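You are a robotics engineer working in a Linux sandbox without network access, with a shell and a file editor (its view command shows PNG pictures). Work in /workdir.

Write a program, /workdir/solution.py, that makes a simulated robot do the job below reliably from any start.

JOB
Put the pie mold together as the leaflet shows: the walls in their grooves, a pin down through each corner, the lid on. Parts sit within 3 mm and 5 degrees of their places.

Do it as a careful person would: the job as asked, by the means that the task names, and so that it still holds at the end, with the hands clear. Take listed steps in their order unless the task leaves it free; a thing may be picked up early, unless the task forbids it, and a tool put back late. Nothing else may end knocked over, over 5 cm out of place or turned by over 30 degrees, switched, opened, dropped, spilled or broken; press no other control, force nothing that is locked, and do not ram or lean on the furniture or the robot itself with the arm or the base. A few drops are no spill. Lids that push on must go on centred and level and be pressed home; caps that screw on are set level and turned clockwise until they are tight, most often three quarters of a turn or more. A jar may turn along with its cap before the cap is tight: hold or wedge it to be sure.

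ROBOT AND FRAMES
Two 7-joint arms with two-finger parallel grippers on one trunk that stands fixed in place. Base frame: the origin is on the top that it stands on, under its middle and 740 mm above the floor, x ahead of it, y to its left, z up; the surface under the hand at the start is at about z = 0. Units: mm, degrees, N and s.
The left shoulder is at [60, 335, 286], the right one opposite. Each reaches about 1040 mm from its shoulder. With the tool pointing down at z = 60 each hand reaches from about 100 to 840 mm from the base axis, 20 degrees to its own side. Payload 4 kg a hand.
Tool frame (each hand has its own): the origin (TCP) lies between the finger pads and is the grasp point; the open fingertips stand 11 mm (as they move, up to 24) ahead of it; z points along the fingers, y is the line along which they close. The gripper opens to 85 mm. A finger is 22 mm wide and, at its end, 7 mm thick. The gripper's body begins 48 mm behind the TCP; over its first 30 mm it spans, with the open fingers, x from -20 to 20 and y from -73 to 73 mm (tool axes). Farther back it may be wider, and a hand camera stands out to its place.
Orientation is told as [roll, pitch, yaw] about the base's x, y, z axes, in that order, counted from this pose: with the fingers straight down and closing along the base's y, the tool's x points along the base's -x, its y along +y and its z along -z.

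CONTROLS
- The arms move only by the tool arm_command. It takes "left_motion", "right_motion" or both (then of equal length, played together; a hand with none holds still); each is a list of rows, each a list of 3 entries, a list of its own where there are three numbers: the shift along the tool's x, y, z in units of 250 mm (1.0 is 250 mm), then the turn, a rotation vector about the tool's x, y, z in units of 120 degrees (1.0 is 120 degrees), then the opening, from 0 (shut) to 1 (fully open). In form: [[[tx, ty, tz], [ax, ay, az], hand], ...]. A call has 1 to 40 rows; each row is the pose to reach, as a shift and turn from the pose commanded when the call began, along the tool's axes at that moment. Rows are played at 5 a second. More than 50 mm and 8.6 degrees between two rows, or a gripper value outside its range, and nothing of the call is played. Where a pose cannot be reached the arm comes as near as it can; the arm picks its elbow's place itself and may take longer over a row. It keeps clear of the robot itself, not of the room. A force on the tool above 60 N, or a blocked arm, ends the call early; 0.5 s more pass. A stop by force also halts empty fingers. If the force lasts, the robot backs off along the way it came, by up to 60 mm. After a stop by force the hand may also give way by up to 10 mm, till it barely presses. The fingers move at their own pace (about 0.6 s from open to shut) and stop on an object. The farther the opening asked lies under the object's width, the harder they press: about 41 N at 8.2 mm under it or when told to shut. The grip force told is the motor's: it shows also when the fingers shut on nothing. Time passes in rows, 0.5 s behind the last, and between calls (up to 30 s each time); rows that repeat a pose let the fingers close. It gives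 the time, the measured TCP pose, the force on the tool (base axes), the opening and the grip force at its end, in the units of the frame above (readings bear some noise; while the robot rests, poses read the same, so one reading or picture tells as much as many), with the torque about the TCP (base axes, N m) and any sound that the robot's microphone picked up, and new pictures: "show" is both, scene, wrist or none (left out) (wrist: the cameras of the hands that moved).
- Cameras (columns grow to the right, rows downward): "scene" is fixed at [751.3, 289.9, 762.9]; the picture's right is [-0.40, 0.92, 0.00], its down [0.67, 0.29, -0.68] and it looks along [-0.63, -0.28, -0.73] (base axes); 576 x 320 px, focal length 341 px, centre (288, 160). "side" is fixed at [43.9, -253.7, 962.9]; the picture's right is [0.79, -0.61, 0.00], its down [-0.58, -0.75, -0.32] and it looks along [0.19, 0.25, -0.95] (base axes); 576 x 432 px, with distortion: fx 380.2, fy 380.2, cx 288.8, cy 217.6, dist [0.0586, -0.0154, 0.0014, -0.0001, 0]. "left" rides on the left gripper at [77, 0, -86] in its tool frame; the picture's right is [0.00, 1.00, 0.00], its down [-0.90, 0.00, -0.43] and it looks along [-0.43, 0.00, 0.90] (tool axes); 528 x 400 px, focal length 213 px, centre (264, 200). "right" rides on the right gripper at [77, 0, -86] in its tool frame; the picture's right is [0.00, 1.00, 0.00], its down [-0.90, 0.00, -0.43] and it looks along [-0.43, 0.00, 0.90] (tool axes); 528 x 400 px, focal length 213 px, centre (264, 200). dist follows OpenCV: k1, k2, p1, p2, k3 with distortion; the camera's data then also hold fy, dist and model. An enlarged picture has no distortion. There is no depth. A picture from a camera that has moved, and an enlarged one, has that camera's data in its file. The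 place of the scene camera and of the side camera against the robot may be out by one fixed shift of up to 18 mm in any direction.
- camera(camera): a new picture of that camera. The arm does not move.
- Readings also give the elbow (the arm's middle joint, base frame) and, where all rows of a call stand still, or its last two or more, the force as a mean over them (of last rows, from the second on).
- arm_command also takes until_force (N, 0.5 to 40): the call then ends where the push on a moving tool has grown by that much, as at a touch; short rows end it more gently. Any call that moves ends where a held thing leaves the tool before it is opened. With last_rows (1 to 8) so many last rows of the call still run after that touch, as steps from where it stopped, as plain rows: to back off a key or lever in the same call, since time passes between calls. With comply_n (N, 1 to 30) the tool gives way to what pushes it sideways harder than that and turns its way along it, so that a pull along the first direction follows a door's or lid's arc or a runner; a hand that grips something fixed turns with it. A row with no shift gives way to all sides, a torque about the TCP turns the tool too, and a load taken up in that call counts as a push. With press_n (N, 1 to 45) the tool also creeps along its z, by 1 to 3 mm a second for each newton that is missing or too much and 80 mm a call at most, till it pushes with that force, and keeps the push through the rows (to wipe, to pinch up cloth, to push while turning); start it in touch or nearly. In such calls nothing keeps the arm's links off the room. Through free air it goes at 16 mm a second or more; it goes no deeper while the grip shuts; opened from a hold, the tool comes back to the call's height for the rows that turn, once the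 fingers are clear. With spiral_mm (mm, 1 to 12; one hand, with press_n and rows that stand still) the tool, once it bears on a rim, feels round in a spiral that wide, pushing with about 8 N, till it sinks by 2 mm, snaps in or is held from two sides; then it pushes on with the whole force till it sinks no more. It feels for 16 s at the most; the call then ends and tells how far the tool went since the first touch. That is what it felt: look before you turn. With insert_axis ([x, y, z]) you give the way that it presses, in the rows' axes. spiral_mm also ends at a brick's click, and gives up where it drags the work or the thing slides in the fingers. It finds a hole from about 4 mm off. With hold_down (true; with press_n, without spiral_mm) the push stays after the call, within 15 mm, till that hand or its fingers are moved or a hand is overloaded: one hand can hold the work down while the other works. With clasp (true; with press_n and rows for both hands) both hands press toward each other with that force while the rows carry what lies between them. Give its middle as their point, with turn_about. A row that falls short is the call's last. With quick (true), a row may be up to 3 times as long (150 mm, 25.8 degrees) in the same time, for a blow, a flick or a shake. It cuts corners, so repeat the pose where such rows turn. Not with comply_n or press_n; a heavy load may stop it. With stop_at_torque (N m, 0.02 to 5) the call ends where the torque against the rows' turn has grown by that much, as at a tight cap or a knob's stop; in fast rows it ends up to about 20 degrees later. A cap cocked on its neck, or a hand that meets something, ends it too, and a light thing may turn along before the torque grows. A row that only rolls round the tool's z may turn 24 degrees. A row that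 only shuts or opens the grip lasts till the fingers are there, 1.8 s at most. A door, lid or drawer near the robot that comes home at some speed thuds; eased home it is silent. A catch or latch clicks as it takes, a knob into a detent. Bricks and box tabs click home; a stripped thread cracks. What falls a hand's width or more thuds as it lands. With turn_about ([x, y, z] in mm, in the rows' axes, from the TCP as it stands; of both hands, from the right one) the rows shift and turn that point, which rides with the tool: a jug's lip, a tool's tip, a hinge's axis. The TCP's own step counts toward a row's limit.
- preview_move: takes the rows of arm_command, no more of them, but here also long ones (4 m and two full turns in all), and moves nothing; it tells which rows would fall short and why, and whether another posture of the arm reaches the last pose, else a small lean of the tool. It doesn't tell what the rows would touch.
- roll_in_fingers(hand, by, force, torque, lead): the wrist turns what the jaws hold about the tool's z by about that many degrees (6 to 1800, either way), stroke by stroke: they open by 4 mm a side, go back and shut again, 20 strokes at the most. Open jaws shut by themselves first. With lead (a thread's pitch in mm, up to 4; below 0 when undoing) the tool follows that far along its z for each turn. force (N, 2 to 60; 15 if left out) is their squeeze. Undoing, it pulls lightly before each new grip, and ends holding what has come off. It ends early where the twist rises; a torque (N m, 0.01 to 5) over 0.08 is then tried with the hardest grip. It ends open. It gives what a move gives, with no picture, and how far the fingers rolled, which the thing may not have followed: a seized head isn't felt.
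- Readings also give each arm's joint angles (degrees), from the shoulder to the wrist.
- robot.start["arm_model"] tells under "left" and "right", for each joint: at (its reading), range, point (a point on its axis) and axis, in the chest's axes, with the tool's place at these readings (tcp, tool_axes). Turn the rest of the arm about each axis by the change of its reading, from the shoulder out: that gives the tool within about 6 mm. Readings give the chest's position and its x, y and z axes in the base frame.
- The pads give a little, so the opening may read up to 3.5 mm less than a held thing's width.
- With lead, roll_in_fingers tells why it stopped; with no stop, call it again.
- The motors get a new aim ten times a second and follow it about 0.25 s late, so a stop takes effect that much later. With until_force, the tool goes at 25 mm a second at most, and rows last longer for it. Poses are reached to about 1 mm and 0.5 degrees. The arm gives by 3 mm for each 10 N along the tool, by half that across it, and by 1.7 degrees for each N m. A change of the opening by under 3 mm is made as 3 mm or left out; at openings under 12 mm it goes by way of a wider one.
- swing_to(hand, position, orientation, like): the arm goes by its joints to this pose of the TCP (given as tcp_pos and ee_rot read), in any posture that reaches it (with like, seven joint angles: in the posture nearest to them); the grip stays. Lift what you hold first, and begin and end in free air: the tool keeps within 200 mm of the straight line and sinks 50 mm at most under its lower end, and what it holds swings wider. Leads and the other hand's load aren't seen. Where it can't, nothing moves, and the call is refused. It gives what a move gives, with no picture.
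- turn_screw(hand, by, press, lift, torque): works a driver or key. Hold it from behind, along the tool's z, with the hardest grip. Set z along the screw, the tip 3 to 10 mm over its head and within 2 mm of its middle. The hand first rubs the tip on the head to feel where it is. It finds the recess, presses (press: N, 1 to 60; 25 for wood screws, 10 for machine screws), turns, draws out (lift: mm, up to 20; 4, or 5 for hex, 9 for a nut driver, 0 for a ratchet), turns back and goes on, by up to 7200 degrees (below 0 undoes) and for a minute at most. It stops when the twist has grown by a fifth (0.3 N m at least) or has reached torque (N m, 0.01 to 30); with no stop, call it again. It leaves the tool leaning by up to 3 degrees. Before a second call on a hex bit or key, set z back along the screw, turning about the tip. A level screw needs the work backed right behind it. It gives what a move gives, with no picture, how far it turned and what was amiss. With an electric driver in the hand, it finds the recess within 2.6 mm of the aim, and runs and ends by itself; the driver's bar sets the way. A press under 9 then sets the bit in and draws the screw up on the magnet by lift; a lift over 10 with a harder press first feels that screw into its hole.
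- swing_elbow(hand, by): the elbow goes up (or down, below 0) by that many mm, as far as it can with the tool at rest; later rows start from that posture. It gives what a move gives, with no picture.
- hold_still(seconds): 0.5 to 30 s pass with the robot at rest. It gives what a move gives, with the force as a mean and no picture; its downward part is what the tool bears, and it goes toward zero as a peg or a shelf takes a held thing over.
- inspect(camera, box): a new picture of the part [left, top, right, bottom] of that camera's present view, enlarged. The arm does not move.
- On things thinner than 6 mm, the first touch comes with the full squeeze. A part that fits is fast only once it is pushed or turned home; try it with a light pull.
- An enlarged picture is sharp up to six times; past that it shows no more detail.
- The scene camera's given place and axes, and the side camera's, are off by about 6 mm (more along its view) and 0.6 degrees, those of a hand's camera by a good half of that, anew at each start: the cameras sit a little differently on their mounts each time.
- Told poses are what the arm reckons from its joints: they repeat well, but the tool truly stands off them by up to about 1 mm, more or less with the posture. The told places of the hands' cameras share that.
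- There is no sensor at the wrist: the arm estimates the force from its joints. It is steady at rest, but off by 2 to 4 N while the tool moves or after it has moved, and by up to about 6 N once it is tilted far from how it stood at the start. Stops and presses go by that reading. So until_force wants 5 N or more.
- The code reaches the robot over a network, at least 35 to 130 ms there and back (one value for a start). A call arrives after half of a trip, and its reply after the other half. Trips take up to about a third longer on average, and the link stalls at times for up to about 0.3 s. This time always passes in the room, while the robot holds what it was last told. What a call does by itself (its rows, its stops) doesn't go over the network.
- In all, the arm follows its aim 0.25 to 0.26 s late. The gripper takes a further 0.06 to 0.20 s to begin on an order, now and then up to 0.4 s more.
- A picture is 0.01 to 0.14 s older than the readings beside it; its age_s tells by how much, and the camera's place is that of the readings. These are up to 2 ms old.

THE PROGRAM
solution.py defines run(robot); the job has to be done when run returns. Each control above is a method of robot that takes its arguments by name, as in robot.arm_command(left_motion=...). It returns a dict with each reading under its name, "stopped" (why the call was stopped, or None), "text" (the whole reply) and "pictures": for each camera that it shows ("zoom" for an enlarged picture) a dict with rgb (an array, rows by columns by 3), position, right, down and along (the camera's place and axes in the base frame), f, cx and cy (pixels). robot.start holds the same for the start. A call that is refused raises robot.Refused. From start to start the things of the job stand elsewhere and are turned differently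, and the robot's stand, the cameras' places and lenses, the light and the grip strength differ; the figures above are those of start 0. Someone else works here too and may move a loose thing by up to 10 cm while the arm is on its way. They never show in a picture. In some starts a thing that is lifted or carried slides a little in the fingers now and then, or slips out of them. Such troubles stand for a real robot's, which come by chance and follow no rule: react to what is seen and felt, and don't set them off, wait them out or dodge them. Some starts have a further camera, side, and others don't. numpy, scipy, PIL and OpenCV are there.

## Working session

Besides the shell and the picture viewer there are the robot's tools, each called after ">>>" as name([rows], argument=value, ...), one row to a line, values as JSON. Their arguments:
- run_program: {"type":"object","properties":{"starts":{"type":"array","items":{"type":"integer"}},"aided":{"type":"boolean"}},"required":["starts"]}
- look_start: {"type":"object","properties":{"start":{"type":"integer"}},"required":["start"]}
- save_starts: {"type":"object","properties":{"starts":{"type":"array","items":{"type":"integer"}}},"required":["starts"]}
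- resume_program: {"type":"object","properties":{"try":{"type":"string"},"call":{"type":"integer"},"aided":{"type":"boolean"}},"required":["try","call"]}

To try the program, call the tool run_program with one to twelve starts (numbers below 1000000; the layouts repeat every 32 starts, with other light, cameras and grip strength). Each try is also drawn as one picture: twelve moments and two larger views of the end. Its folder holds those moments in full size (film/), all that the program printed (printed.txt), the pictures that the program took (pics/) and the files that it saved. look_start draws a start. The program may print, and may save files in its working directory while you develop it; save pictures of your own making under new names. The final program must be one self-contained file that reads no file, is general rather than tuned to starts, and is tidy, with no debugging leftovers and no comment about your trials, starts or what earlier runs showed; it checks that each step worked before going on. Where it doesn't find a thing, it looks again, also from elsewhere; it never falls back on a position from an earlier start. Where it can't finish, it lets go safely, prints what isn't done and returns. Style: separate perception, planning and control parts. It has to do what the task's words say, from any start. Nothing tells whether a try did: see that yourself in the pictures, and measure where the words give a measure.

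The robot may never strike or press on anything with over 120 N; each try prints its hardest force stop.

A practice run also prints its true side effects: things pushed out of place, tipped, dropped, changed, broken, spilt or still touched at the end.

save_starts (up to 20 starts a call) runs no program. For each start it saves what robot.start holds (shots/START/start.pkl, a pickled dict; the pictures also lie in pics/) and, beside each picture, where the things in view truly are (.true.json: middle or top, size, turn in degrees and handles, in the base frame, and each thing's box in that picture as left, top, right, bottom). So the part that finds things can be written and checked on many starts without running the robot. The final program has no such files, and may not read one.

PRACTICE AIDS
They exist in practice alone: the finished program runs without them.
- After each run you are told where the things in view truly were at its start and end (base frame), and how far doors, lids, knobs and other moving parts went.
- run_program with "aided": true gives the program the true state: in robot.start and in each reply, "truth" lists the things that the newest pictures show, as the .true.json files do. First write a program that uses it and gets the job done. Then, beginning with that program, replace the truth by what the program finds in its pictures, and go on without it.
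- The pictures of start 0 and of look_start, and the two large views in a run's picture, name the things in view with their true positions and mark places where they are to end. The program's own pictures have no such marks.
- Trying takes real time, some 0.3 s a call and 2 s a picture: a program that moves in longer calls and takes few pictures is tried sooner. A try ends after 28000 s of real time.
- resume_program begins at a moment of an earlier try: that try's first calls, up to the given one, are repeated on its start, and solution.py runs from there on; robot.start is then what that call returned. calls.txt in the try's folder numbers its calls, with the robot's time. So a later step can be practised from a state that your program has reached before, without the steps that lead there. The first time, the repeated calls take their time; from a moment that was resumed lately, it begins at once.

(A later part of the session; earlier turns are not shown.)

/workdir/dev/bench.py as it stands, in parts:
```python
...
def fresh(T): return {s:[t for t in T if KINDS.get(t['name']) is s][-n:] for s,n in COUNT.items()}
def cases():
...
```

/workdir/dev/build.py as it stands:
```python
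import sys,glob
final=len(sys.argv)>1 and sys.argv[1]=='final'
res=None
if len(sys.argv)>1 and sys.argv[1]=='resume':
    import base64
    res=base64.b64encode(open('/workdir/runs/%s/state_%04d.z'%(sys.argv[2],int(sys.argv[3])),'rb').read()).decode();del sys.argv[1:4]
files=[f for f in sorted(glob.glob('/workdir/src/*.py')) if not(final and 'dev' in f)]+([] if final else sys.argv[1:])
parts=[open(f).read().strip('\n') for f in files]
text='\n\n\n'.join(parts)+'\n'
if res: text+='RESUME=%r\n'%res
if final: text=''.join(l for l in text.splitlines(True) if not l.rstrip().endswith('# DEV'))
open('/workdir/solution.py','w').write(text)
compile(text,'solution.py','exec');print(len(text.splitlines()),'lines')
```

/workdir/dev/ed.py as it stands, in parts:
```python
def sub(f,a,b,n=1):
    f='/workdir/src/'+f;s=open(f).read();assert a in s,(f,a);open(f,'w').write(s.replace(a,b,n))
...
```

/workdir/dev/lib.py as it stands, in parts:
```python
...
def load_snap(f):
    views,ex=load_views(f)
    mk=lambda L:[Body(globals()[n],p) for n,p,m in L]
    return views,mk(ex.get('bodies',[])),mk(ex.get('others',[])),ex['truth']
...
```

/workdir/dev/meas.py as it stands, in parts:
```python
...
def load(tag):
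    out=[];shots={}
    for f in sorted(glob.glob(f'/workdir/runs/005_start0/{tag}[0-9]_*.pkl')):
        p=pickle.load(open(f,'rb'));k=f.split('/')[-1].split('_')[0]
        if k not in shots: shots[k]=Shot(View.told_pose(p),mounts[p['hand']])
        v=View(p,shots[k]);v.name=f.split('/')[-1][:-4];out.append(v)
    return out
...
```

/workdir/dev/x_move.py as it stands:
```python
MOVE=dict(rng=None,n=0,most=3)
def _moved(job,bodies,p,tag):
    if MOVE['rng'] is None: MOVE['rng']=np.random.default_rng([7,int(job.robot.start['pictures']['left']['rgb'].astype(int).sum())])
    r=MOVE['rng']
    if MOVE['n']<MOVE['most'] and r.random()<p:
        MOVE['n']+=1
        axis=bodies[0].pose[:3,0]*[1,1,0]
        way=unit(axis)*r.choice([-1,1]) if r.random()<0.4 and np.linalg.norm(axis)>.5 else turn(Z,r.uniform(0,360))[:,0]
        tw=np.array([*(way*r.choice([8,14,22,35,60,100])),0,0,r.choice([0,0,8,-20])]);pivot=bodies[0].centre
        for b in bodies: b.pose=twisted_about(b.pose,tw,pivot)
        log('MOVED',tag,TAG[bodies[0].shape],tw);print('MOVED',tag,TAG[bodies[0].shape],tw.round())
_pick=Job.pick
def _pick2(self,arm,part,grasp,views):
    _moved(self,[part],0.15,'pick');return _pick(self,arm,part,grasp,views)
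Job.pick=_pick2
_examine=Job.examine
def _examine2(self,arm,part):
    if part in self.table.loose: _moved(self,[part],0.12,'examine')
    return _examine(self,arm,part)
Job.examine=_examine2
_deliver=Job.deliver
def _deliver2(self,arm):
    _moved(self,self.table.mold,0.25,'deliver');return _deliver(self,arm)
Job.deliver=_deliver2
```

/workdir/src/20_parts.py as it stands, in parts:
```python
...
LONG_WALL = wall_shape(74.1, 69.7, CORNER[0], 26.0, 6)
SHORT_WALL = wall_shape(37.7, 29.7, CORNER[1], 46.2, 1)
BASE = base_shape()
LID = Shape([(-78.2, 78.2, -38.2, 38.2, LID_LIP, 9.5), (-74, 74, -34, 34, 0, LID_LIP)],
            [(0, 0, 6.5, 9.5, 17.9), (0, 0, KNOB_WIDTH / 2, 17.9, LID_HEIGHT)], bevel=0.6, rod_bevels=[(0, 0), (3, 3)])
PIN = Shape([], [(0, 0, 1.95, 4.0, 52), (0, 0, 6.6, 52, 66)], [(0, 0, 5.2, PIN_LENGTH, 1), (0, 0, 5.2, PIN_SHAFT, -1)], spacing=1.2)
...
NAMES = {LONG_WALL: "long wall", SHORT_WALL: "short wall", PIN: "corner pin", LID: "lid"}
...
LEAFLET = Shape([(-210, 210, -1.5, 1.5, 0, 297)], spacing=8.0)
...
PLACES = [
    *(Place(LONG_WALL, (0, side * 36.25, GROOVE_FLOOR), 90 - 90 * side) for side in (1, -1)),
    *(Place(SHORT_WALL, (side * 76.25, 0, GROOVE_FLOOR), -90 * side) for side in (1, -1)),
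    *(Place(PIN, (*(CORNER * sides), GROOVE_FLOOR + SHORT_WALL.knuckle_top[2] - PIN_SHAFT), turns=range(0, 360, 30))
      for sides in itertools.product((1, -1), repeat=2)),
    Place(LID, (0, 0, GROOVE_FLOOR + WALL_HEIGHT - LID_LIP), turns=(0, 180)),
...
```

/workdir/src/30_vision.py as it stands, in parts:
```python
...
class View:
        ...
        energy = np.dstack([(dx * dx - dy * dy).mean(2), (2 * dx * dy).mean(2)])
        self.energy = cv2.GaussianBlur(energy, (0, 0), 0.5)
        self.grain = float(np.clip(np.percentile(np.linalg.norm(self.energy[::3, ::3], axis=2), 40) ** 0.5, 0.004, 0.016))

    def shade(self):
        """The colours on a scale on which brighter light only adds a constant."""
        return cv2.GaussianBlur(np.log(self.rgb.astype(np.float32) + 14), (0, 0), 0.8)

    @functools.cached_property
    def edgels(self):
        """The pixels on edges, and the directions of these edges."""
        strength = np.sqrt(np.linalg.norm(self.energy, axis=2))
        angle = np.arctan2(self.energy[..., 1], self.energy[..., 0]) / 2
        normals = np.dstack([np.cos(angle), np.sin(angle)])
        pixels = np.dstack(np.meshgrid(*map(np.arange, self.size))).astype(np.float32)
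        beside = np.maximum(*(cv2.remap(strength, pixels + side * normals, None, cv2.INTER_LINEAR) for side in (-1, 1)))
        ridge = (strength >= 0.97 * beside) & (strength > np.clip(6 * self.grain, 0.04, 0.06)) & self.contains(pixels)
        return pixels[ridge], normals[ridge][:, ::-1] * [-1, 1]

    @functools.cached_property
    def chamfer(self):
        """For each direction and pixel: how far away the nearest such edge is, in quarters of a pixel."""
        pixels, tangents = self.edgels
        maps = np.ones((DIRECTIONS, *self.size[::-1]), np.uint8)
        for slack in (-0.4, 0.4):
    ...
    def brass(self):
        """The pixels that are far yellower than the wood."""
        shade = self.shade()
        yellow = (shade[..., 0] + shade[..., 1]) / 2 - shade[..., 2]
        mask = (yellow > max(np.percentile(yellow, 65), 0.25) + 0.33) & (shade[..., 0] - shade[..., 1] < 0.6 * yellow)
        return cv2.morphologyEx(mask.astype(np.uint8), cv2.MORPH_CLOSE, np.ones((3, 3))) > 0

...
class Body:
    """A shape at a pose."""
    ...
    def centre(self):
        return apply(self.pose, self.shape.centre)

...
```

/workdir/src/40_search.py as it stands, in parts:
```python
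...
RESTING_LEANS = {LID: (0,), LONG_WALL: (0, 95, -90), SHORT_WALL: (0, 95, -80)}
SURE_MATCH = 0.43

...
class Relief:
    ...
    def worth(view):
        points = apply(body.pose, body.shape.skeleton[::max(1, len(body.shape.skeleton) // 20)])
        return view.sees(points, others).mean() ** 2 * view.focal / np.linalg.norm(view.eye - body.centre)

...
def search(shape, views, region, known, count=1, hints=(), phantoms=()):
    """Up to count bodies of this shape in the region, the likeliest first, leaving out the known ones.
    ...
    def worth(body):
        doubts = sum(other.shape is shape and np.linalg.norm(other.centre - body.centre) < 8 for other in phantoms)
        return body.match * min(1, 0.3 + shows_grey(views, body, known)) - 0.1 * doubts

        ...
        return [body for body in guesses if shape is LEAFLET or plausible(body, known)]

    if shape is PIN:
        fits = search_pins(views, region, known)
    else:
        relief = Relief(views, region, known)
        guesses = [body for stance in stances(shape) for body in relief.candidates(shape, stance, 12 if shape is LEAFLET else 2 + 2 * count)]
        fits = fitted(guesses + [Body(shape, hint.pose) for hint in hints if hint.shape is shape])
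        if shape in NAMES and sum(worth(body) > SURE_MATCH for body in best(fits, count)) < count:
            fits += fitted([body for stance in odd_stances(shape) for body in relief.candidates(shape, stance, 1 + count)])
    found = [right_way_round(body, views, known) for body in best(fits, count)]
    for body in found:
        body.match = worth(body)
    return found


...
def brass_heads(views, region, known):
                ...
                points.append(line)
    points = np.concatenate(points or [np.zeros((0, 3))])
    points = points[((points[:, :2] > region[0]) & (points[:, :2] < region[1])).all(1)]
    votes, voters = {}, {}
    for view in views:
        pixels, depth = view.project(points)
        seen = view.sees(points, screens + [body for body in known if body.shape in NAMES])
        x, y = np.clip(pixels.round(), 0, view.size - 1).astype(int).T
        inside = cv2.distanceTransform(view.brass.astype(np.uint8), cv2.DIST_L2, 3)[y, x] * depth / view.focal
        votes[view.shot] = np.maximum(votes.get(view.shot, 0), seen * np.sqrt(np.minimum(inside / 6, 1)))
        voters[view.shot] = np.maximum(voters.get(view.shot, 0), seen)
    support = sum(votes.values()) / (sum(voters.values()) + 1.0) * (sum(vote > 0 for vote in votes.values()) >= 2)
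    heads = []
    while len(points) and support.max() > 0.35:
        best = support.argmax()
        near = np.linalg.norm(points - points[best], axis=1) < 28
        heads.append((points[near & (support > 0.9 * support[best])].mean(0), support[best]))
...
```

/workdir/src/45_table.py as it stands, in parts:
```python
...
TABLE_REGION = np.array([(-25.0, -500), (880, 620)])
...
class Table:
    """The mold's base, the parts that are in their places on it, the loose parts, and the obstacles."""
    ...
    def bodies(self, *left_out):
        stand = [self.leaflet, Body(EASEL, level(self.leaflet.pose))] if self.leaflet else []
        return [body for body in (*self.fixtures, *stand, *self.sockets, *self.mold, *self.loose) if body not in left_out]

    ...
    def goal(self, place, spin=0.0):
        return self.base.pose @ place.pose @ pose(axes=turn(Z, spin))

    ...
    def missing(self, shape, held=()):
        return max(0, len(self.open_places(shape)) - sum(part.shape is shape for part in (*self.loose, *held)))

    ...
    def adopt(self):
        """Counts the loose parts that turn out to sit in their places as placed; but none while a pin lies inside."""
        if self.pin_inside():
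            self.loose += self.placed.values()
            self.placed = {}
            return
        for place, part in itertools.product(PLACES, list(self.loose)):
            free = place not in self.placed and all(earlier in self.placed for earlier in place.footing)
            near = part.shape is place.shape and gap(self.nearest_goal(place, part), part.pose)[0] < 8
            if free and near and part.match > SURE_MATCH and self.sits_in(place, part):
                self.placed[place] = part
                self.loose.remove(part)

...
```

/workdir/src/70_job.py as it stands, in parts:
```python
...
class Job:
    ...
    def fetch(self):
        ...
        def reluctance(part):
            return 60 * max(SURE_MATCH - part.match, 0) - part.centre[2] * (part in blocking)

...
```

View /workdir/dev/m.png

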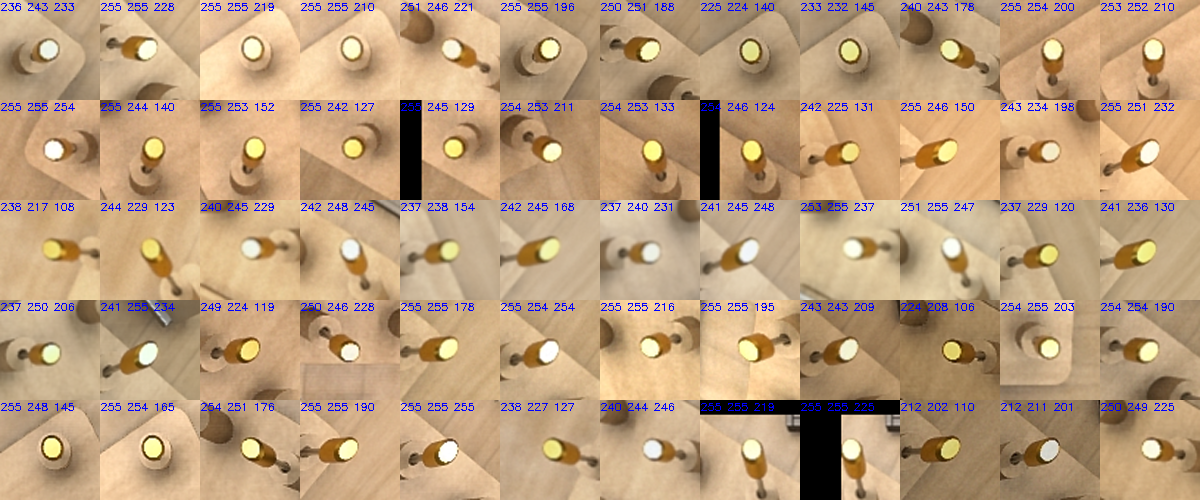

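```bash
cd /workdir; cat > /tmp/e.py <<'E'
exec(open('/workdir/dev/ed.py').read())
sub('30_vision.py','''    @functools.cached_property
    def grey(self):''','''    @functools.cached_property
    def glare(self):
        """The small bright spots, such as a pin's head makes where it mirrors a lamp."""
        green = self.shade()[..., 1]
        _, labels, stats, _ = cv2.connectedComponentsWithStats((green > np.median(green) + 0.25).astype(np.uint8))
        return (stats[:, cv2.CC_STAT_AREA] < (self.focal / 20) ** 2)[labels]

    @functools.cached_property
    def grey(self):''')
sub('40_search.py','cv2.distanceTransform(view.brass.astype(np.uint8), cv2.DIST_L2, 3)[y, x]','cv2.distanceTransform((view.brass | view.glare).astype(np.uint8), cv2.DIST_L2, 3)[y, x]')
sub('40_search.py','SURE_MATCH = 0.43','SURE_MATCH = {LID: 0.58, LONG_WALL: 0.43, SHORT_WALL: 0.43, PIN: 0.43}')
sub('40_search.py','worth(body) > SURE_MATCH for','worth(body) > SURE_MATCH[shape] for')
sub('45_table.py','part.match > SURE_MATCH and','part.match > SURE_MATCH[part.shape] and')
sub('70_job.py','max(SURE_MATCH - part.match, 0)','max(SURE_MATCH[part.shape] - part.match, 0)')
E
python /tmp/e.py; grep -n SURE_MATCH src/*.py
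cat > dev/t_pins.py <<'E'
exec(open('/workdir/dev/t_search.py').read().split("def one")[0])
def one(f):
    views,B,_,T=load_snap(f);F=fresh(T);res=[]
    t=Table([np.array([60,330,0.]),np.array([60,-330,0.])])
    for b in B:
        if b.shape is LEAFLET: t.leaflet=b
        elif b.shape is BASE: t.base=b
        elif b.shape is LID: t.loose.append(b)
    if not t.base: return f,res
    rest={s:list(F[s]) for s in NAMES}
    for pl in PLACES:
        g=Body(pl.shape,t.goal(pl))
        near=[x for x in rest[pl.shape] if np.linalg.norm(g.centre-x['centre'])<6 and x['tilt']<8]
        if near and pl.shape is not LID and all(e in t.placed for e in pl.footing): t.placed[pl]=g;rest[pl.shape].remove(near[0])
    n=t.missing(PIN)
    if not n: return f,res
    tr=[x for x in rest[PIN] if x['centre'][2]<100];unknown=len(tr)<n
    for rank,b in enumerate(search(PIN,views,TABLE_REGION,t.bodies(),n+1)):
        near=[x for x in tr if np.linalg.norm(b.centre-x['centre'])<14]
        if near:
            tr.remove(near[0]);x=near[0]
            res.append(('true',b.match,rank<n,np.linalg.norm(b.centre-x['centre']),b.lean,x['tilt'],b.centre.round()))
        else: res.append(('unknown' if unknown else 'phantom',b.match,rank<n,0,b.lean,0,b.centre.round()))
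    return f,res+[('miss',0,False,0,0,x['tilt'],np.array(x['centre'])) for x in tr]
fs=[f for f in pickle.load(open('/workdir/dev/cases.pkl','rb')) if '/021_' not in f]
R=Pool(2).map(one,fs,1);A=[(f[14:-11],*r) for f,res in R for r in res]
tr=[a for a in A if a[1]=='true'];ph=[a for a in A if a[1]=='phantom']
print(len(tr),'match',np.percentile([a[2] for a in tr],[0,5,50]),'err',np.percentile([a[4] for a in tr],[50,95,100]),'phantoms',len(ph),np.percentile([a[2] for a in ph],[50,90,100]))
for a in A:
    if a[1]=='miss' or (a[1]=='true' and (a[2]<.55 or not a[3] or a[4]>4 or a[6]>20)) or (a[1]!='true' and a[2]>.45): print(a[0],a[1],'%.2f %s err %.1f lean %.0f t%d'%a[2:7],a[7])
E
time python dev/t_pins.py
```

```text
src/40_search.py:6:SURE_MATCH = {LID: 0.58, LONG_WALL: 0.43, SHORT_WALL: 0.43, PIN: 0.43}
src/40_search.py:341:        if shape in NAMES and sum(worth(body) > SURE_MATCH[shape] for body in best(fits, count)) < count:
src/45_table.py:133:            if free and near and part.match > SURE_MATCH[part.shape] and self.sits_in(place, part):
src/70_job.py:221:            return 60 * max(SURE_MATCH[part.shape] - part.match, 0) - part.centre[2] * (part in blocking)
435 match [0.61 0.67 0.78] err [0.88 2.03 3.51] phantoms 97 [0.41 0.5  0.55]
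023_start14/001 phantom 0.49 False err 0.0 lean 76 t0 [180.  -2.  14.]
023_start14/051 phantom 0.52 False err 0.0 lean 78 t0 [149. -30.  15.]
023_start28/001 phantom 0.47 False err 0.0 lean 6 t0 [241. 204.  70.]
023_start31/023 phantom 0.46 False err 0.0 lean 86 t0 [223. -85.  28.]
023_start9/001 phantom 0.51 False err 0.0 lean 75 t0 [202. -81.  16.]
024_start52/001 phantom 0.45 False err 0.0 lean 93 t0 [207. -87.  26.]
024_start53/052 phantom 0.50 False err 0.0 lean 0 t0 [235. -10.  56.]
025_start61/001 phantom 0.51 False err 0.0 lean 89 t0 [208. -88.  24.]
026_start64/030 phantom 0.49 False err 0.0 lean 88 t0 [277. -52.  10.]
026_start64/050 phantom 0.54 False err 0.0 lean 5 t0 [211. -76.  84.]
026_start65/004 phantom 0.49 False err 0.0 lean 6 t0 [225. -24.  70.]
026_start65/024 phantom 0.55 False err 0.0 lean 8 t0 [190. -26.  87.]
026_start65/030 phantom 0.54 False err 0.0 lean 9 t0 [191. -26.  89.]
026_start68/001 phantom 0.46 False err 0.0 lean 15 t0 [208. -79.  83.]
026_start68/037 true 0.73 True err 1.6 lean 87 t85 [268. -27.  13.]
026_start68/051 true 0.74 True err 1.5 lean 86 t85 [268. -27.  13.]
026_start68/055 true 0.72 True err 1.9 lean 86 t85 [268. -27.  14.]
026_start68/059 true 0.71 True err 2.2 lean 88 t85 [268. -27.  14.]
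026_start68/059 phantom 0.46 False err 0.0 lean 11 t0 [215. -74.  79.]
026_start69/001 phantom 0.48 False err 0.0 lean 4 t0 [221. -12.  84.]
026_start69/018 phantom 0.50 False err 0.0 lean 2 t0 [223. -12.  83.]
026_start70/037 phantom 0.50 False err 0.0 lean 0 t0 [150. 611.  42.]
026_start70/043 phantom 0.50 False err 0.0 lean 1 t0 [151. 610.  42.]
026_start70/063 phantom 0.51 False err 0.0 lean 76 t0 [236. -54.  15.]
026_start70/071 phantom 0.49 False err 0.0 lean 1 t0 [150. 612.  42.]
026_start71/001 phantom 0.49 False err 0.0 lean 87 t0 [ 234. -144.    7.]
026_start71/051 phantom 0.47 False err 0.0 lean 8 t0 [288. 247.  73.]
026_start74/015 phantom 0.48 False err 0.0 lean 76 t0 [202. -80.  15.]
026_start74/024 phantom 0.48 False err 0.0 lean 87 t0 [207. -86.  22.]
026_start79/004 phantom 0.54 False err 0.0 lean 85 t0 [138. -26.   6.]
026_start79/040 true 0.80 True err 1.3 lean 90 t90 [278.  43.   8.]
026_start79/040 phantom 0.51 False err 0.0 lean 87 t0 [139. -30.   9.]
real	2m33.224s
user	4m50.238s
sys	0m1.916s
```

```bash
cd /workdir; time python dev/t_search.py lid '026_start79/07|026_start66/07|start3/|start30/' ; python dev/lint.py; python dev/build.py dev/x_move.py dev/x_target.py; wc solution.py; free -m
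```

```text
cases 2 cpu 10.7
lid upright 2 match [0.61 0.61 0.62] err [1. 1. 1.] outranked 0 lean off 0
lid phantoms 0 [0. 0. 0.]
pin upright 1 match [0.78 0.78 0.78] err [1. 1. 1.] outranked 0 lean off 0
pin phantoms 1 [0.38 0.38 0.38]
long phantoms 0 [0. 0. 0.]
short phantoms 0 [0. 0. 0.]
undefined set()
unused ['run', 'persistent_id', 'persistent_load']
attrs {'STOREY', 'CELL', '__dict__'}
2430 lines
  2430  14662 126817 solution.py
               total        used        free      shared  buff/cache   available
Mem:            3984         383        2642          13        1205        3601
Swap:              0           0           0
real	0m12.614s
user	0m21.519s
sys	0m0.446s
```

>>> run_program(starts=[128,129,130,131,132,133,134,135], aided=true)

```text
start 128: the program ran to its end; ended at 3629 s after 2628 calls; force stops 0; side effects: none; picture: runs/028_start128/film.png
truly, at the start (base frame, mm): pie mold base middle [257.0, 92.0, 4.0], turned -104.0 degrees; long mold wall middle [295.0, 304.0, 41.0], turned 0.0 degrees; short mold wall middle [264.0, -289.0, 33.0], turned 20.0 degrees; long mold wall middle [298.0, 438.0, 33.0], turned -173.0 degrees; short mold wall middle [131.0, -201.0, 33.0], turned 62.0 degrees; corner pin middle [226.0, 241.0, 42.0], turned -90.0 degrees; corner pin middle [291.0, 241.0, 42.0], turned -90.0 degrees; corner pin middle [211.0, -79.0, 42.0], turned -90.0 degrees; corner pin middle [276.0, -79.0, 42.0], turned -90.0 degrees; pie mold lid middle [357.0, -155.0, 24.0], turned -90.0 degrees; leaflet middle [540.0, -57.0, 133.0], turned -87.0 degrees; mold parts board middle [295.0, -150.0, 17.0], turned -90.0 degrees; mold parts board middle [295.0, 310.0, 17.0], turned -90.0 degrees; chocolate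 cookie middle [844.0, 129.0, 119.0], turned -96.0 degrees
truly, at the end (base frame, mm): pie mold base middle [257.0, 91.0, 4.0], turned -104.0 degrees; long mold wall middle [218.0, 101.0, 37.0], turned -103.0 degrees; short mold wall middle [276.0, 171.0, 37.0], turned 167.0 degrees; long mold wall middle [298.0, 82.0, 37.0], turned 76.0 degrees; short mold wall middle [239.0, 13.0, 37.0], turned -14.0 degrees; corner pin middle [321.0, 164.0, 54.0], turned -17.0 degrees; corner pin middle [195.0, 19.0, 54.0], turned -178.0 degrees; corner pin middle [234.0, 184.0, 54.0], turned -43.0 degrees; corner pin middle [281.0, -2.0, 54.0], turned -86.0 degrees; pie mold lid middle [259.0, 92.0, 79.0], turned -103.0 degrees; mold parts board middle [295.0, -150.0, 17.0], turned -90.0 degrees; leaflet middle [540.0, -57.0, 133.0], turned -87.0 degrees; mold parts board middle [298.0, 307.0, 17.0], turned -89.0 degrees
MOVED examine long [ 35.   4.  -0.   0.   0. -20.]
setback: a long wall is not where it seemed
MOVED deliver base [ 3. 35.  0.  0.  0.  8.]
setback: a short wall does not go in
setback: the left arm was stopped: stopped in row 4 (left hand): the held thing left the tool; the commanded pose is now the measured one
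DROP pin [-3.  9.]
setback: let fall
a long wall does not sit in its place
MOVED examine pin [17. 31.  0.  0.  0.  8.]
setback: a short wall is not where it seemed
setback: a corner pin does not go into a socket
solution.py:404: RuntimeWarning: overflow encountered in multiply
  return np.array([np.minimum(4 * cv2.distanceTransform(layer, cv2.DIST_L2, 3), 255) for layer in maps], np.uint8)
setback: a corner pin is not where it seemed
DROP lid [-4. 33.]
setback: let fall
the pie mold is together

start 129: the program ran to its end; ended at 1380 s after 957 calls; force stops 0; side effects: none; picture: runs/028_start129/film.png
truly, at the start (base frame, mm): pie mold base middle [186.0, 136.0, 4.0], turned -76.0 degrees; long mold wall middle [311.0, 279.0, 41.0], turned -111.0 degrees; short mold wall middle [226.0, -236.0, 33.0], turned -10.0 degrees; long mold wall middle [311.0, 471.0, 33.0], turned -8.0 degrees; short mold wall middle [87.0, -198.0, 33.0], turned 60.0 degrees; corner pin middle [176.0, 290.0, 42.0], turned -90.0 degrees; corner pin middle [241.0, 291.0, 42.0], turned -90.0 degrees; corner pin middle [161.0, -29.0, 42.0], turned -90.0 degrees; corner pin middle [226.0, -29.0, 42.0], turned -90.0 degrees; pie mold lid middle [302.0, -77.0, 24.0], turned -80.0 degrees; leaflet middle [492.0, 76.0, 133.0], turned -83.0 degrees; sweet bun middle [807.0, 159.0, 286.0]; mold parts board middle [245.0, -100.0, 17.0], turned -90.0 degrees; chocolate cookie middle [794.0, 179.0, 119.0], turned -96.0 degrees; mold parts board middle [245.0, 360.0, 17.0], turned -90.0 degrees; sweet bun middle [822.0, 33.0, 284.0]
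truly, at the end (base frame, mm): pie mold base middle [186.0, 136.0, 4.0], turned -76.0 degrees; long mold wall middle [225.0, 145.0, 37.0], turned 104.0 degrees; short mold wall middle [206.0, 57.0, 37.0], turned 14.0 degrees; long mold wall middle [146.0, 126.0, 37.0], turned -76.0 degrees; short mold wall middle [167.0, 215.0, 37.0], turned -166.0 degrees; corner pin middle [164.0, 43.0, 54.0], turned 163.0 degrees; corner pin middle [208.0, 229.0, 54.0], turned -69.0 degrees; corner pin middle [123.0, 208.0, 54.0], turned -100.0 degrees; corner pin middle [250.0, 64.0, 54.0], turned -78.0 degrees; pie mold lid middle [186.0, 136.0, 79.0], turned -76.0 degrees; mold parts board middle [245.0, -100.0, 17.0], turned -90.0 degrees; leaflet middle [492.0, 76.0, 133.0], turned -83.0 degrees; mold parts board middle [245.0, 360.0, 17.0], turned -90.0 degrees
MOVED pick long [-35. -49.   0.   0.   0. -20.]
setback: a long wall has moved
MOVED examine short [ -7.  -3.   0.   0.   0. -20.]
MOVED examine short [  8. -34.   0.   0.   0.   8.]
setback: a short wall is not where it seemed
DROP lid [43. 69.]
setback: let fall
the pie mold is together

start 130: the program ran to its end; ended at 1955 s after 1195 calls; force stops 0; side effects: none; picture: runs/028_start130/film.png
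truly, at the start (base frame, mm): pie mold base middle [269.0, 94.0, 4.0], turned -105.0 degrees; long mold wall middle [295.0, 304.0, 41.0], turned 0.0 degrees; short mold wall middle [252.0, -291.0, 7.0], turned 14.0 degrees; long mold wall middle [325.0, 440.0, 38.0], turned 119.0 degrees; short mold wall middle [80.0, -183.0, 33.0], turned -16.0 degrees; corner pin middle [226.0, 241.0, 42.0], turned -90.0 degrees; corner pin middle [291.0, 241.0, 42.0], turned -90.0 degrees; corner pin middle [211.0, -79.0, 42.0], turned -90.0 degrees; corner pin middle [276.0, -79.0, 42.0], turned -90.0 degrees; pie mold lid middle [357.0, -155.0, 24.0], turned -90.0 degrees; leaflet middle [537.0, -28.0, 133.0], turned -92.0 degrees; mold parts board middle [295.0, -150.0, 17.0], turned -90.0 degrees; mold parts board middle [295.0, 310.0, 17.0], turned -90.0 degrees
truly, at the end (base frame, mm): pie mold base middle [267.0, 94.0, 4.0], turned -105.0 degrees; long mold wall middle [416.0, 69.0, 10.0], turned 88.0 degrees; short mold wall middle [252.0, -291.0, 7.0], turned 14.0 degrees; long mold wall middle [228.0, 104.0, 37.0], turned -105.0 degrees; short mold wall middle [80.0, -183.0, 33.0], turned -16.0 degrees; corner pin middle [226.0, 241.0, 42.0], turned -90.0 degrees; corner pin middle [291.0, 241.0, 42.0], turned -90.0 degrees; corner pin middle [211.0, -79.0, 42.0], turned -90.0 degrees; corner pin middle [276.0, -79.0, 42.0], turned -90.0 degrees; pie mold lid middle [357.0, -155.0, 24.0], turned -90.0 degrees; mold parts board middle [295.0, -150.0, 17.0], turned -90.0 degrees; leaflet middle [537.0, -28.0, 133.0], turned -92.0 degrees; mold parts board middle [295.0, 310.0, 17.0], turned -90.0 degrees
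MOVED pick long [  7. -12.   0.   0.   0.   8.]
a long wall does not sit in its place
setback: the left arm was stopped: stopped in row 5 (left hand): the held thing left the tool; the commanded pose is now the measured one
setback: the left arm was stopped: stopped in row 4 (left hand): the held thing left the tool; the commanded pose is now the measured one
MOVED examine long [  4.  13.   0.   0.   0. -20.]
setback: no long wall is in reach
setback: no long wall is in reach
setback: no long wall is in reach
setback: a long wall has moved
setback: a long wall is not where it seemed
setback: a long wall is not where it seemed
setback: no long wall is in reach
setback: no long wall is in reach
setback: no long wall is in reach
setback: no long wall is in reach
not in place: long wall, short wall, short wall, corner pin, corner pin, corner pin, corner pin, lid

start 131: the program ran to its end; ended at 1433 s after 999 calls; force stops 0; side effects: none; picture: runs/028_start131/film.png
truly, at the start (base frame, mm): pie mold base middle [265.0, 80.0, 4.0], turned -90.0 degrees; long mold wall middle [388.0, 247.0, 41.0], turned 91.0 degrees; short mold wall middle [79.0, -156.0, 33.0], turned -46.0 degrees; long mold wall middle [290.0, 444.0, 33.0], turned 176.0 degrees; short mold wall middle [173.0, -280.0, 33.0], turned -12.0 degrees; corner pin middle [226.0, 240.0, 42.0], turned -90.0 degrees; corner pin middle [291.0, 241.0, 42.0], turned -90.0 degrees; corner pin middle [211.0, -79.0, 42.0], turned -90.0 degrees; corner pin middle [276.0, -79.0, 42.0], turned -90.0 degrees; pie mold lid middle [335.0, -14.0, 22.0], turned -176.0 degrees; leaflet middle [545.0, 112.0, 133.0], turned -89.0 degrees; mold parts board middle [295.0, -150.0, 17.0],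 turned -90.0 degrees; mold parts board middle [295.0, 310.0, 17.0], turned -90.0 degrees; sweet bun middle [857.0, 109.0, 286.0]; chocolate cookie middle [844.0, 129.0, 119.0], turned -96.0 degrees
truly, at the end (base frame, mm): pie mold base middle [265.0, 80.0, 4.0], turned -90.0 degrees; long mold wall middle [306.0, 80.0, 37.0], turned 90.0 degrees; short mold wall middle [265.0, -1.0, 37.0], turned 0.0 degrees; long mold wall middle [224.0, 81.0, 37.0], turned -90.0 degrees; short mold wall middle [264.0, 161.0, 37.0], turned 180.0 degrees; corner pin middle [220.0, 165.0, 54.0], turned -90.0 degrees; corner pin middle [310.0, -5.0, 54.0], turned -122.0 degrees; corner pin middle [220.0, -5.0, 54.0], turned -90.0 degrees; corner pin middle [309.0, 165.0, 54.0], turned -58.0 degrees; pie mold lid middle [265.0, 79.0, 79.0], turned 90.0 degrees; mold parts board middle [295.0, -150.0, 17.0], turned -90.0 degrees; leaflet middle [545.0, 112.0, 133.0], turned -89.0 degrees
MOVED deliver base [  0. 100.  -0.   0.   0.   0.]
MOVED examine pin [-6. 13.  0.  0.  0.  0.]
MOVED pick pin [  8.   0.  -0.   0.   0. -20.]
setback: a corner pin has moved
the pie mold is together

start 132: the program ran to its end; ended at 2948 s after 2041 calls; force stops 0; side effects: none; picture: runs/028_start132/film.png
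truly, at the start (base frame, mm): pie mold base middle [267.0, 91.0, 4.0], turned -112.0 degrees; long mold wall middle [265.0, 333.0, 41.0], turned -3.0 degrees; short mold wall middle [127.0, -229.0, 33.0], turned 142.0 degrees; long mold wall middle [268.0, 398.0, 41.0], turned -3.0 degrees; short mold wall middle [347.0, -280.0, 33.0], turned 178.0 degrees; corner pin middle [193.0, 273.0, 42.0], turned -93.0 degrees; corner pin middle [257.0, 270.0, 42.0], turned -93.0 degrees; corner pin middle [211.0, -79.0, 42.0], turned -90.0 degrees; corner pin middle [276.0, -79.0, 42.0], turned -90.0 degrees; pie mold lid middle [357.0, -155.0, 24.0], turned -90.0 degrees; leaflet middle [531.0, -6.0, 133.0], turned -87.0 degrees; chocolate cookie middle [844.0, 129.0, 119.0], turned -96.0 degrees; sweet bun middle [857.0, 109.0, 286.0]; mold parts board middle [295.0, -150.0, 17.0], turned -90.0 degrees; mold parts board middle [265.0, 339.0, 17.0], turned -93.0 degrees; cherry cookie middle [850.0, 39.0, 119.0], turned -78.0 degrees
truly, at the end (base frame, mm): pie mold base middle [267.0, 91.0, 4.0], turned -112.0 degrees; long mold wall middle [230.0, 107.0, 37.0], turned -113.0 degrees; short mold wall middle [236.0, 16.0, 37.0], turned -23.0 degrees; long mold wall middle [305.0, 75.0, 37.0], turned 68.0 degrees; short mold wall middle [298.0, 166.0, 37.0], turned 157.0 degrees; corner pin middle [259.0, 187.0, 54.0], turned 165.0 degrees; corner pin middle [275.0, -5.0, 54.0], turned -35.0 degrees; corner pin middle [194.0, 29.0, 54.0], turned 168.0 degrees; corner pin middle [341.0, 153.0, 54.0], turned -28.0 degrees; pie mold lid middle [267.0, 90.0, 79.0], turned -112.0 degrees; leaflet middle [531.0, -6.0, 133.0], turned -87.0 degrees; mold parts board middle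 [294.0, -149.0, 17.0], turned -90.0 degrees; mold parts board middle [265.0, 339.0, 17.0], turned -93.0 degrees
MOVED examine long [-100.    5.   -0.    0.    0.    8.]
setback: a long wall is not where it seemed
MOVED deliver base [1. 8. 0. 0. 0. 0.]
MOVED deliver base [ -8. -20.  -0.   0.   0.   0.]
DROP lid [53. 33.]
setback: let fall
a long wall does not sit in its place
setback: a corner pin is not where it seemed
setback: a long wall is not where it seemed
solution.py:404: RuntimeWarning: overflow encountered in multiply
  return np.array([np.minimum(4 * cv2.distanceTransform(layer, cv2.DIST_L2, 3), 255) for layer in maps], np.uint8)
setback: a corner pin is not where it seemed
the pie mold is together

start 133: the program ran to its end; ended at 5098 s after 2741 calls; force stops 0; side effects: none; picture: runs/028_start133/film.png
truly, at the start (base frame, mm): pie mold base middle [205.0, 121.0, 4.0], turned -101.0 degrees; long mold wall middle [292.0, 222.0, 33.0], turned -6.0 degrees; short mold wall middle [72.0, -162.0, 33.0], turned -156.0 degrees; long mold wall middle [235.0, 511.0, 12.0], turned -24.0 degrees; short mold wall middle [272.0, -237.0, 33.0], turned 6.0 degrees; corner pin middle [176.0, 290.0, 42.0], turned -90.0 degrees; corner pin middle [241.0, 291.0, 42.0], turned -90.0 degrees; corner pin middle [161.0, -29.0, 42.0], turned -90.0 degrees; corner pin middle [226.0, -29.0, 42.0], turned -90.0 degrees; pie mold lid middle [307.0, -105.0, 24.0], turned -90.0 degrees; leaflet middle [495.0, 130.0, 133.0], turned -90.0 degrees; sweet bun middle [807.0, 159.0, 286.0]; chocolate cookie middle [794.0, 179.0, 119.0], turned -96.0 degrees; cherry cookie middle [800.0, 89.0, 119.0], turned -78.0 degrees; mold parts board middle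 [245.0, -100.0, 17.0], turned -90.0 degrees; mold parts board middle [245.0, 360.0, 17.0], turned -90.0 degrees
truly, at the end (base frame, mm): pie mold base middle [205.0, 121.0, 4.0], turned -101.0 degrees; long mold wall middle [242.0, -233.0, 33.0], turned 2.0 degrees; short mold wall middle [215.0, 166.0, 14.0], turned 172.0 degrees; long mold wall middle [370.0, 110.0, 33.0], turned 90.0 degrees; short mold wall middle [130.0, -205.0, 33.0], turned -47.0 degrees; corner pin middle [176.0, 291.0, 42.0], turned -90.0 degrees; corner pin middle [241.0, 291.0, 42.0], turned -90.0 degrees; corner pin middle [157.0, -241.0, 49.0], turned -141.0 degrees; corner pin middle [210.0, 91.0, 14.0], turned 147.0 degrees; pie mold lid middle [307.0, -105.0, 24.0], turned -90.0 degrees; leaflet middle [495.0, 130.0, 133.0], turned -90.0 degrees; mold parts board middle [245.0, -100.0, 17.0], turned -90.0 degrees; mold parts board middle [245.0, 360.0, 17.0], turned -90.0 degrees
MOVED examine long [  7.  60.   0.   0.   0. -20.]
setback: a long wall is not where it seemed
DROP pin [-36.  -8.]
setback: let fall
MOVED examine long [ -4. -22.   0.   0.   0.   0.]
setback: something lies on the spot that seemed bare
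MOVED examine pin [-59. -10.   0.   0.   0.   0.]
not in place: long wall, long wall, short wall, short wall, corner pin, corner pin, corner pin, corner pin, lid

start 134: the program ran to its end; ended at 5155 s after 3035 calls; force stops 0; side effects: none; picture: runs/028_start134/film.png
truly, at the start (base frame, mm): pie mold base middle [264.0, 76.0, 4.0], turned -99.0 degrees; long mold wall middle [267.0, 277.0, 41.0], turned -176.0 degrees; short mold wall middle [246.0, -156.0, 41.0], turned 0.0 degrees; long mold wall middle [339.0, 443.0, 33.0], turned -170.0 degrees; short mold wall middle [141.0, -222.0, 33.0], turned 137.0 degrees; corner pin middle [226.0, 241.0, 42.0], turned -90.0 degrees; corner pin middle [291.0, 241.0, 42.0], turned -90.0 degrees; corner pin middle [212.0, -79.0, 42.0], turned -90.0 degrees; corner pin middle [277.0, -79.0, 42.0], turned -90.0 degrees; pie mold lid middle [358.0, -155.0, 24.0], turned -90.0 degrees; leaflet middle [540.0, 38.0, 133.0], turned -87.0 degrees; mold parts board middle [295.0, 310.0, 17.0], turned -90.0 degrees; mold parts board middle [296.0, -150.0, 17.0], turned -90.0 degrees; sweet bun middle [872.0, -17.0, 284.0]; chocolate cookie middle [844.0, 129.0, 119.0], turned -96.0 degrees; chip cookie middle [857.0, -50.0, 119.0], turned -83.0 degrees
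truly, at the end (base frame, mm): pie mold base middle [265.0, 76.0, 4.0], turned -99.0 degrees; long mold wall middle [411.0, 50.0, 33.0], turned 91.0 degrees; short mold wall middle [131.0, -131.0, 8.0], turned -89.0 degrees; long mold wall middle [371.0, 71.0, 33.0], turned 90.0 degrees; short mold wall middle [147.0, 131.0, 7.0], turned 90.0 degrees; corner pin middle [226.0, 241.0, 42.0], turned -90.0 degrees; corner pin middle [291.0, 241.0, 42.0], turned -90.0 degrees; corner pin middle [212.0, -79.0, 42.0], turned -90.0 degrees; corner pin middle [237.0, 111.0, 14.0], turned 159.0 degrees; pie mold lid middle [358.0, -155.0, 24.0], turned -90.0 degrees; leaflet middle [540.0, 38.0, 133.0], turned -87.0 degrees; mold parts board middle [296.0, -150.0, 17.0], turned -90.0 degrees; mold parts board middle [295.0, 310.0, 17.0], turned -90.0 degrees
MOVED examine short [  7. -60.   0.   0.   0.   0.]
setback: a short wall is not where it seemed
DROP pin [20. 22.]
setback: let fall
a short wall does not sit in its place
setback: a long wall is not where it seemed
MOVED examine short [ -2.   8.   0.   0.   0. -20.]
MOVED examine short [-59.   9.   0.   0.   0.   8.]
setback: a short wall is not where it seemed
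setback: the left arm was stopped: stopped in row 4 (left hand): the held thing left the tool; the commanded pose is now the measured one
setback: the left arm was stopped: stopped in row 4 (left hand): the held thing left the tool; the commanded pose is now the measured one
setback: the left arm was stopped: stopped in row 1 (left hand): the held thing left the tool; the commanded pose is now the measured one
not in place: long wall, long wall, short wall, short wall, corner pin, corner pin, corner pin, corner pin, lid

start 135: the program ran to its end; ended at 3375 s after 2099 calls; force stops 0; side effects: none; picture: runs/028_start135/film.png
truly, at the start (base frame, mm): pie mold base middle [236.0, 80.0, 4.0], turned -106.0 degrees; long mold wall middle [330.0, 184.0, 33.0], turned 4.0 degrees; short mold wall middle [180.0, -251.0, 33.0], turned -51.0 degrees; long mold wall middle [258.0, 468.0, 10.0], turned -170.0 degrees; short mold wall middle [270.0, -281.0, 37.0], turned 109.0 degrees; corner pin middle [226.0, 240.0, 42.0], turned -90.0 degrees; corner pin middle [291.0, 241.0, 42.0], turned -90.0 degrees; corner pin middle [211.0, -79.0, 42.0], turned -90.0 degrees; corner pin middle [276.0, -79.0, 42.0], turned -90.0 degrees; pie mold lid middle [371.0, -182.0, 24.0], turned 109.0 degrees; leaflet middle [545.0, 80.0, 133.0], turned -90.0 degrees; sweet bun middle [857.0, 109.0, 286.0]; chocolate cookie middle [844.0, 129.0, 119.0], turned -96.0 degrees; cherry cookie middle [850.0, 39.0, 119.0], turned -78.0 degrees; chip cookie middle [857.0, -50.0, 119.0], turned -83.0 degrees; mold parts board middle [295.0, 310.0, 17.0], turned -90.0 degrees
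truly, at the end (base frame, mm): pie mold base middle [235.0, 81.0, 4.0], turned -106.0 degrees; long mold wall middle [350.0, 90.0, 33.0], turned 90.0 degrees; short mold wall middle [130.0, 190.0, 33.0], turned 45.0 degrees; long mold wall middle [274.0, 70.0, 37.0], turned 74.0 degrees; short mold wall middle [129.0, -90.0, 7.0], turned 90.0 degrees; corner pin middle [226.0, 240.0, 42.0], turned -90.0 degrees; corner pin middle [164.0, 219.0, 50.0], turned -58.0 degrees; corner pin middle [289.0, 239.0, 42.0], turned 135.0 degrees; corner pin middle [146.0, -134.0, 7.0], turned -93.0 degrees; pie mold lid middle [371.0, -182.0, 24.0], turned 109.0 degrees; mold parts board middle [295.0, 310.0, 17.0], turned -90.0 degrees; leaflet middle [545.0, 80.0, 133.0], turned -90.0 degrees; mold parts board middle [295.0, -150.0, 17.0], turned -90.0 degrees
MOVED deliver base [ 41. -91.   0.   0.   0.   0.]
setback: a long wall is not where it seemed
setback: no long wall is in reach
MOVED pick long [-17. -14.   0.   0.   0.   8.]
setback: a long wall has moved
MOVED examine pin [-10.  -9.   0.   0.   0. -20.]
DROP pin [-23. -14.]
setback: let fall
setback: a corner pin is not where it seemed
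setback: no long wall is in reach
setback: no long wall is in reach
setback: a long wall is not where it seemed
setback: no long wall is in reach
setback: a long wall is not where it seemed
setback: no long wall is in reach
setback: no long wall is in reach
setback: a long wall is not where it seemed
setback: no long wall is in reach
setback: a long wall is not where it seemed
not in place: long wall, short wall, short wall, corner pin, corner pin, corner pin, corner pin, lid
```

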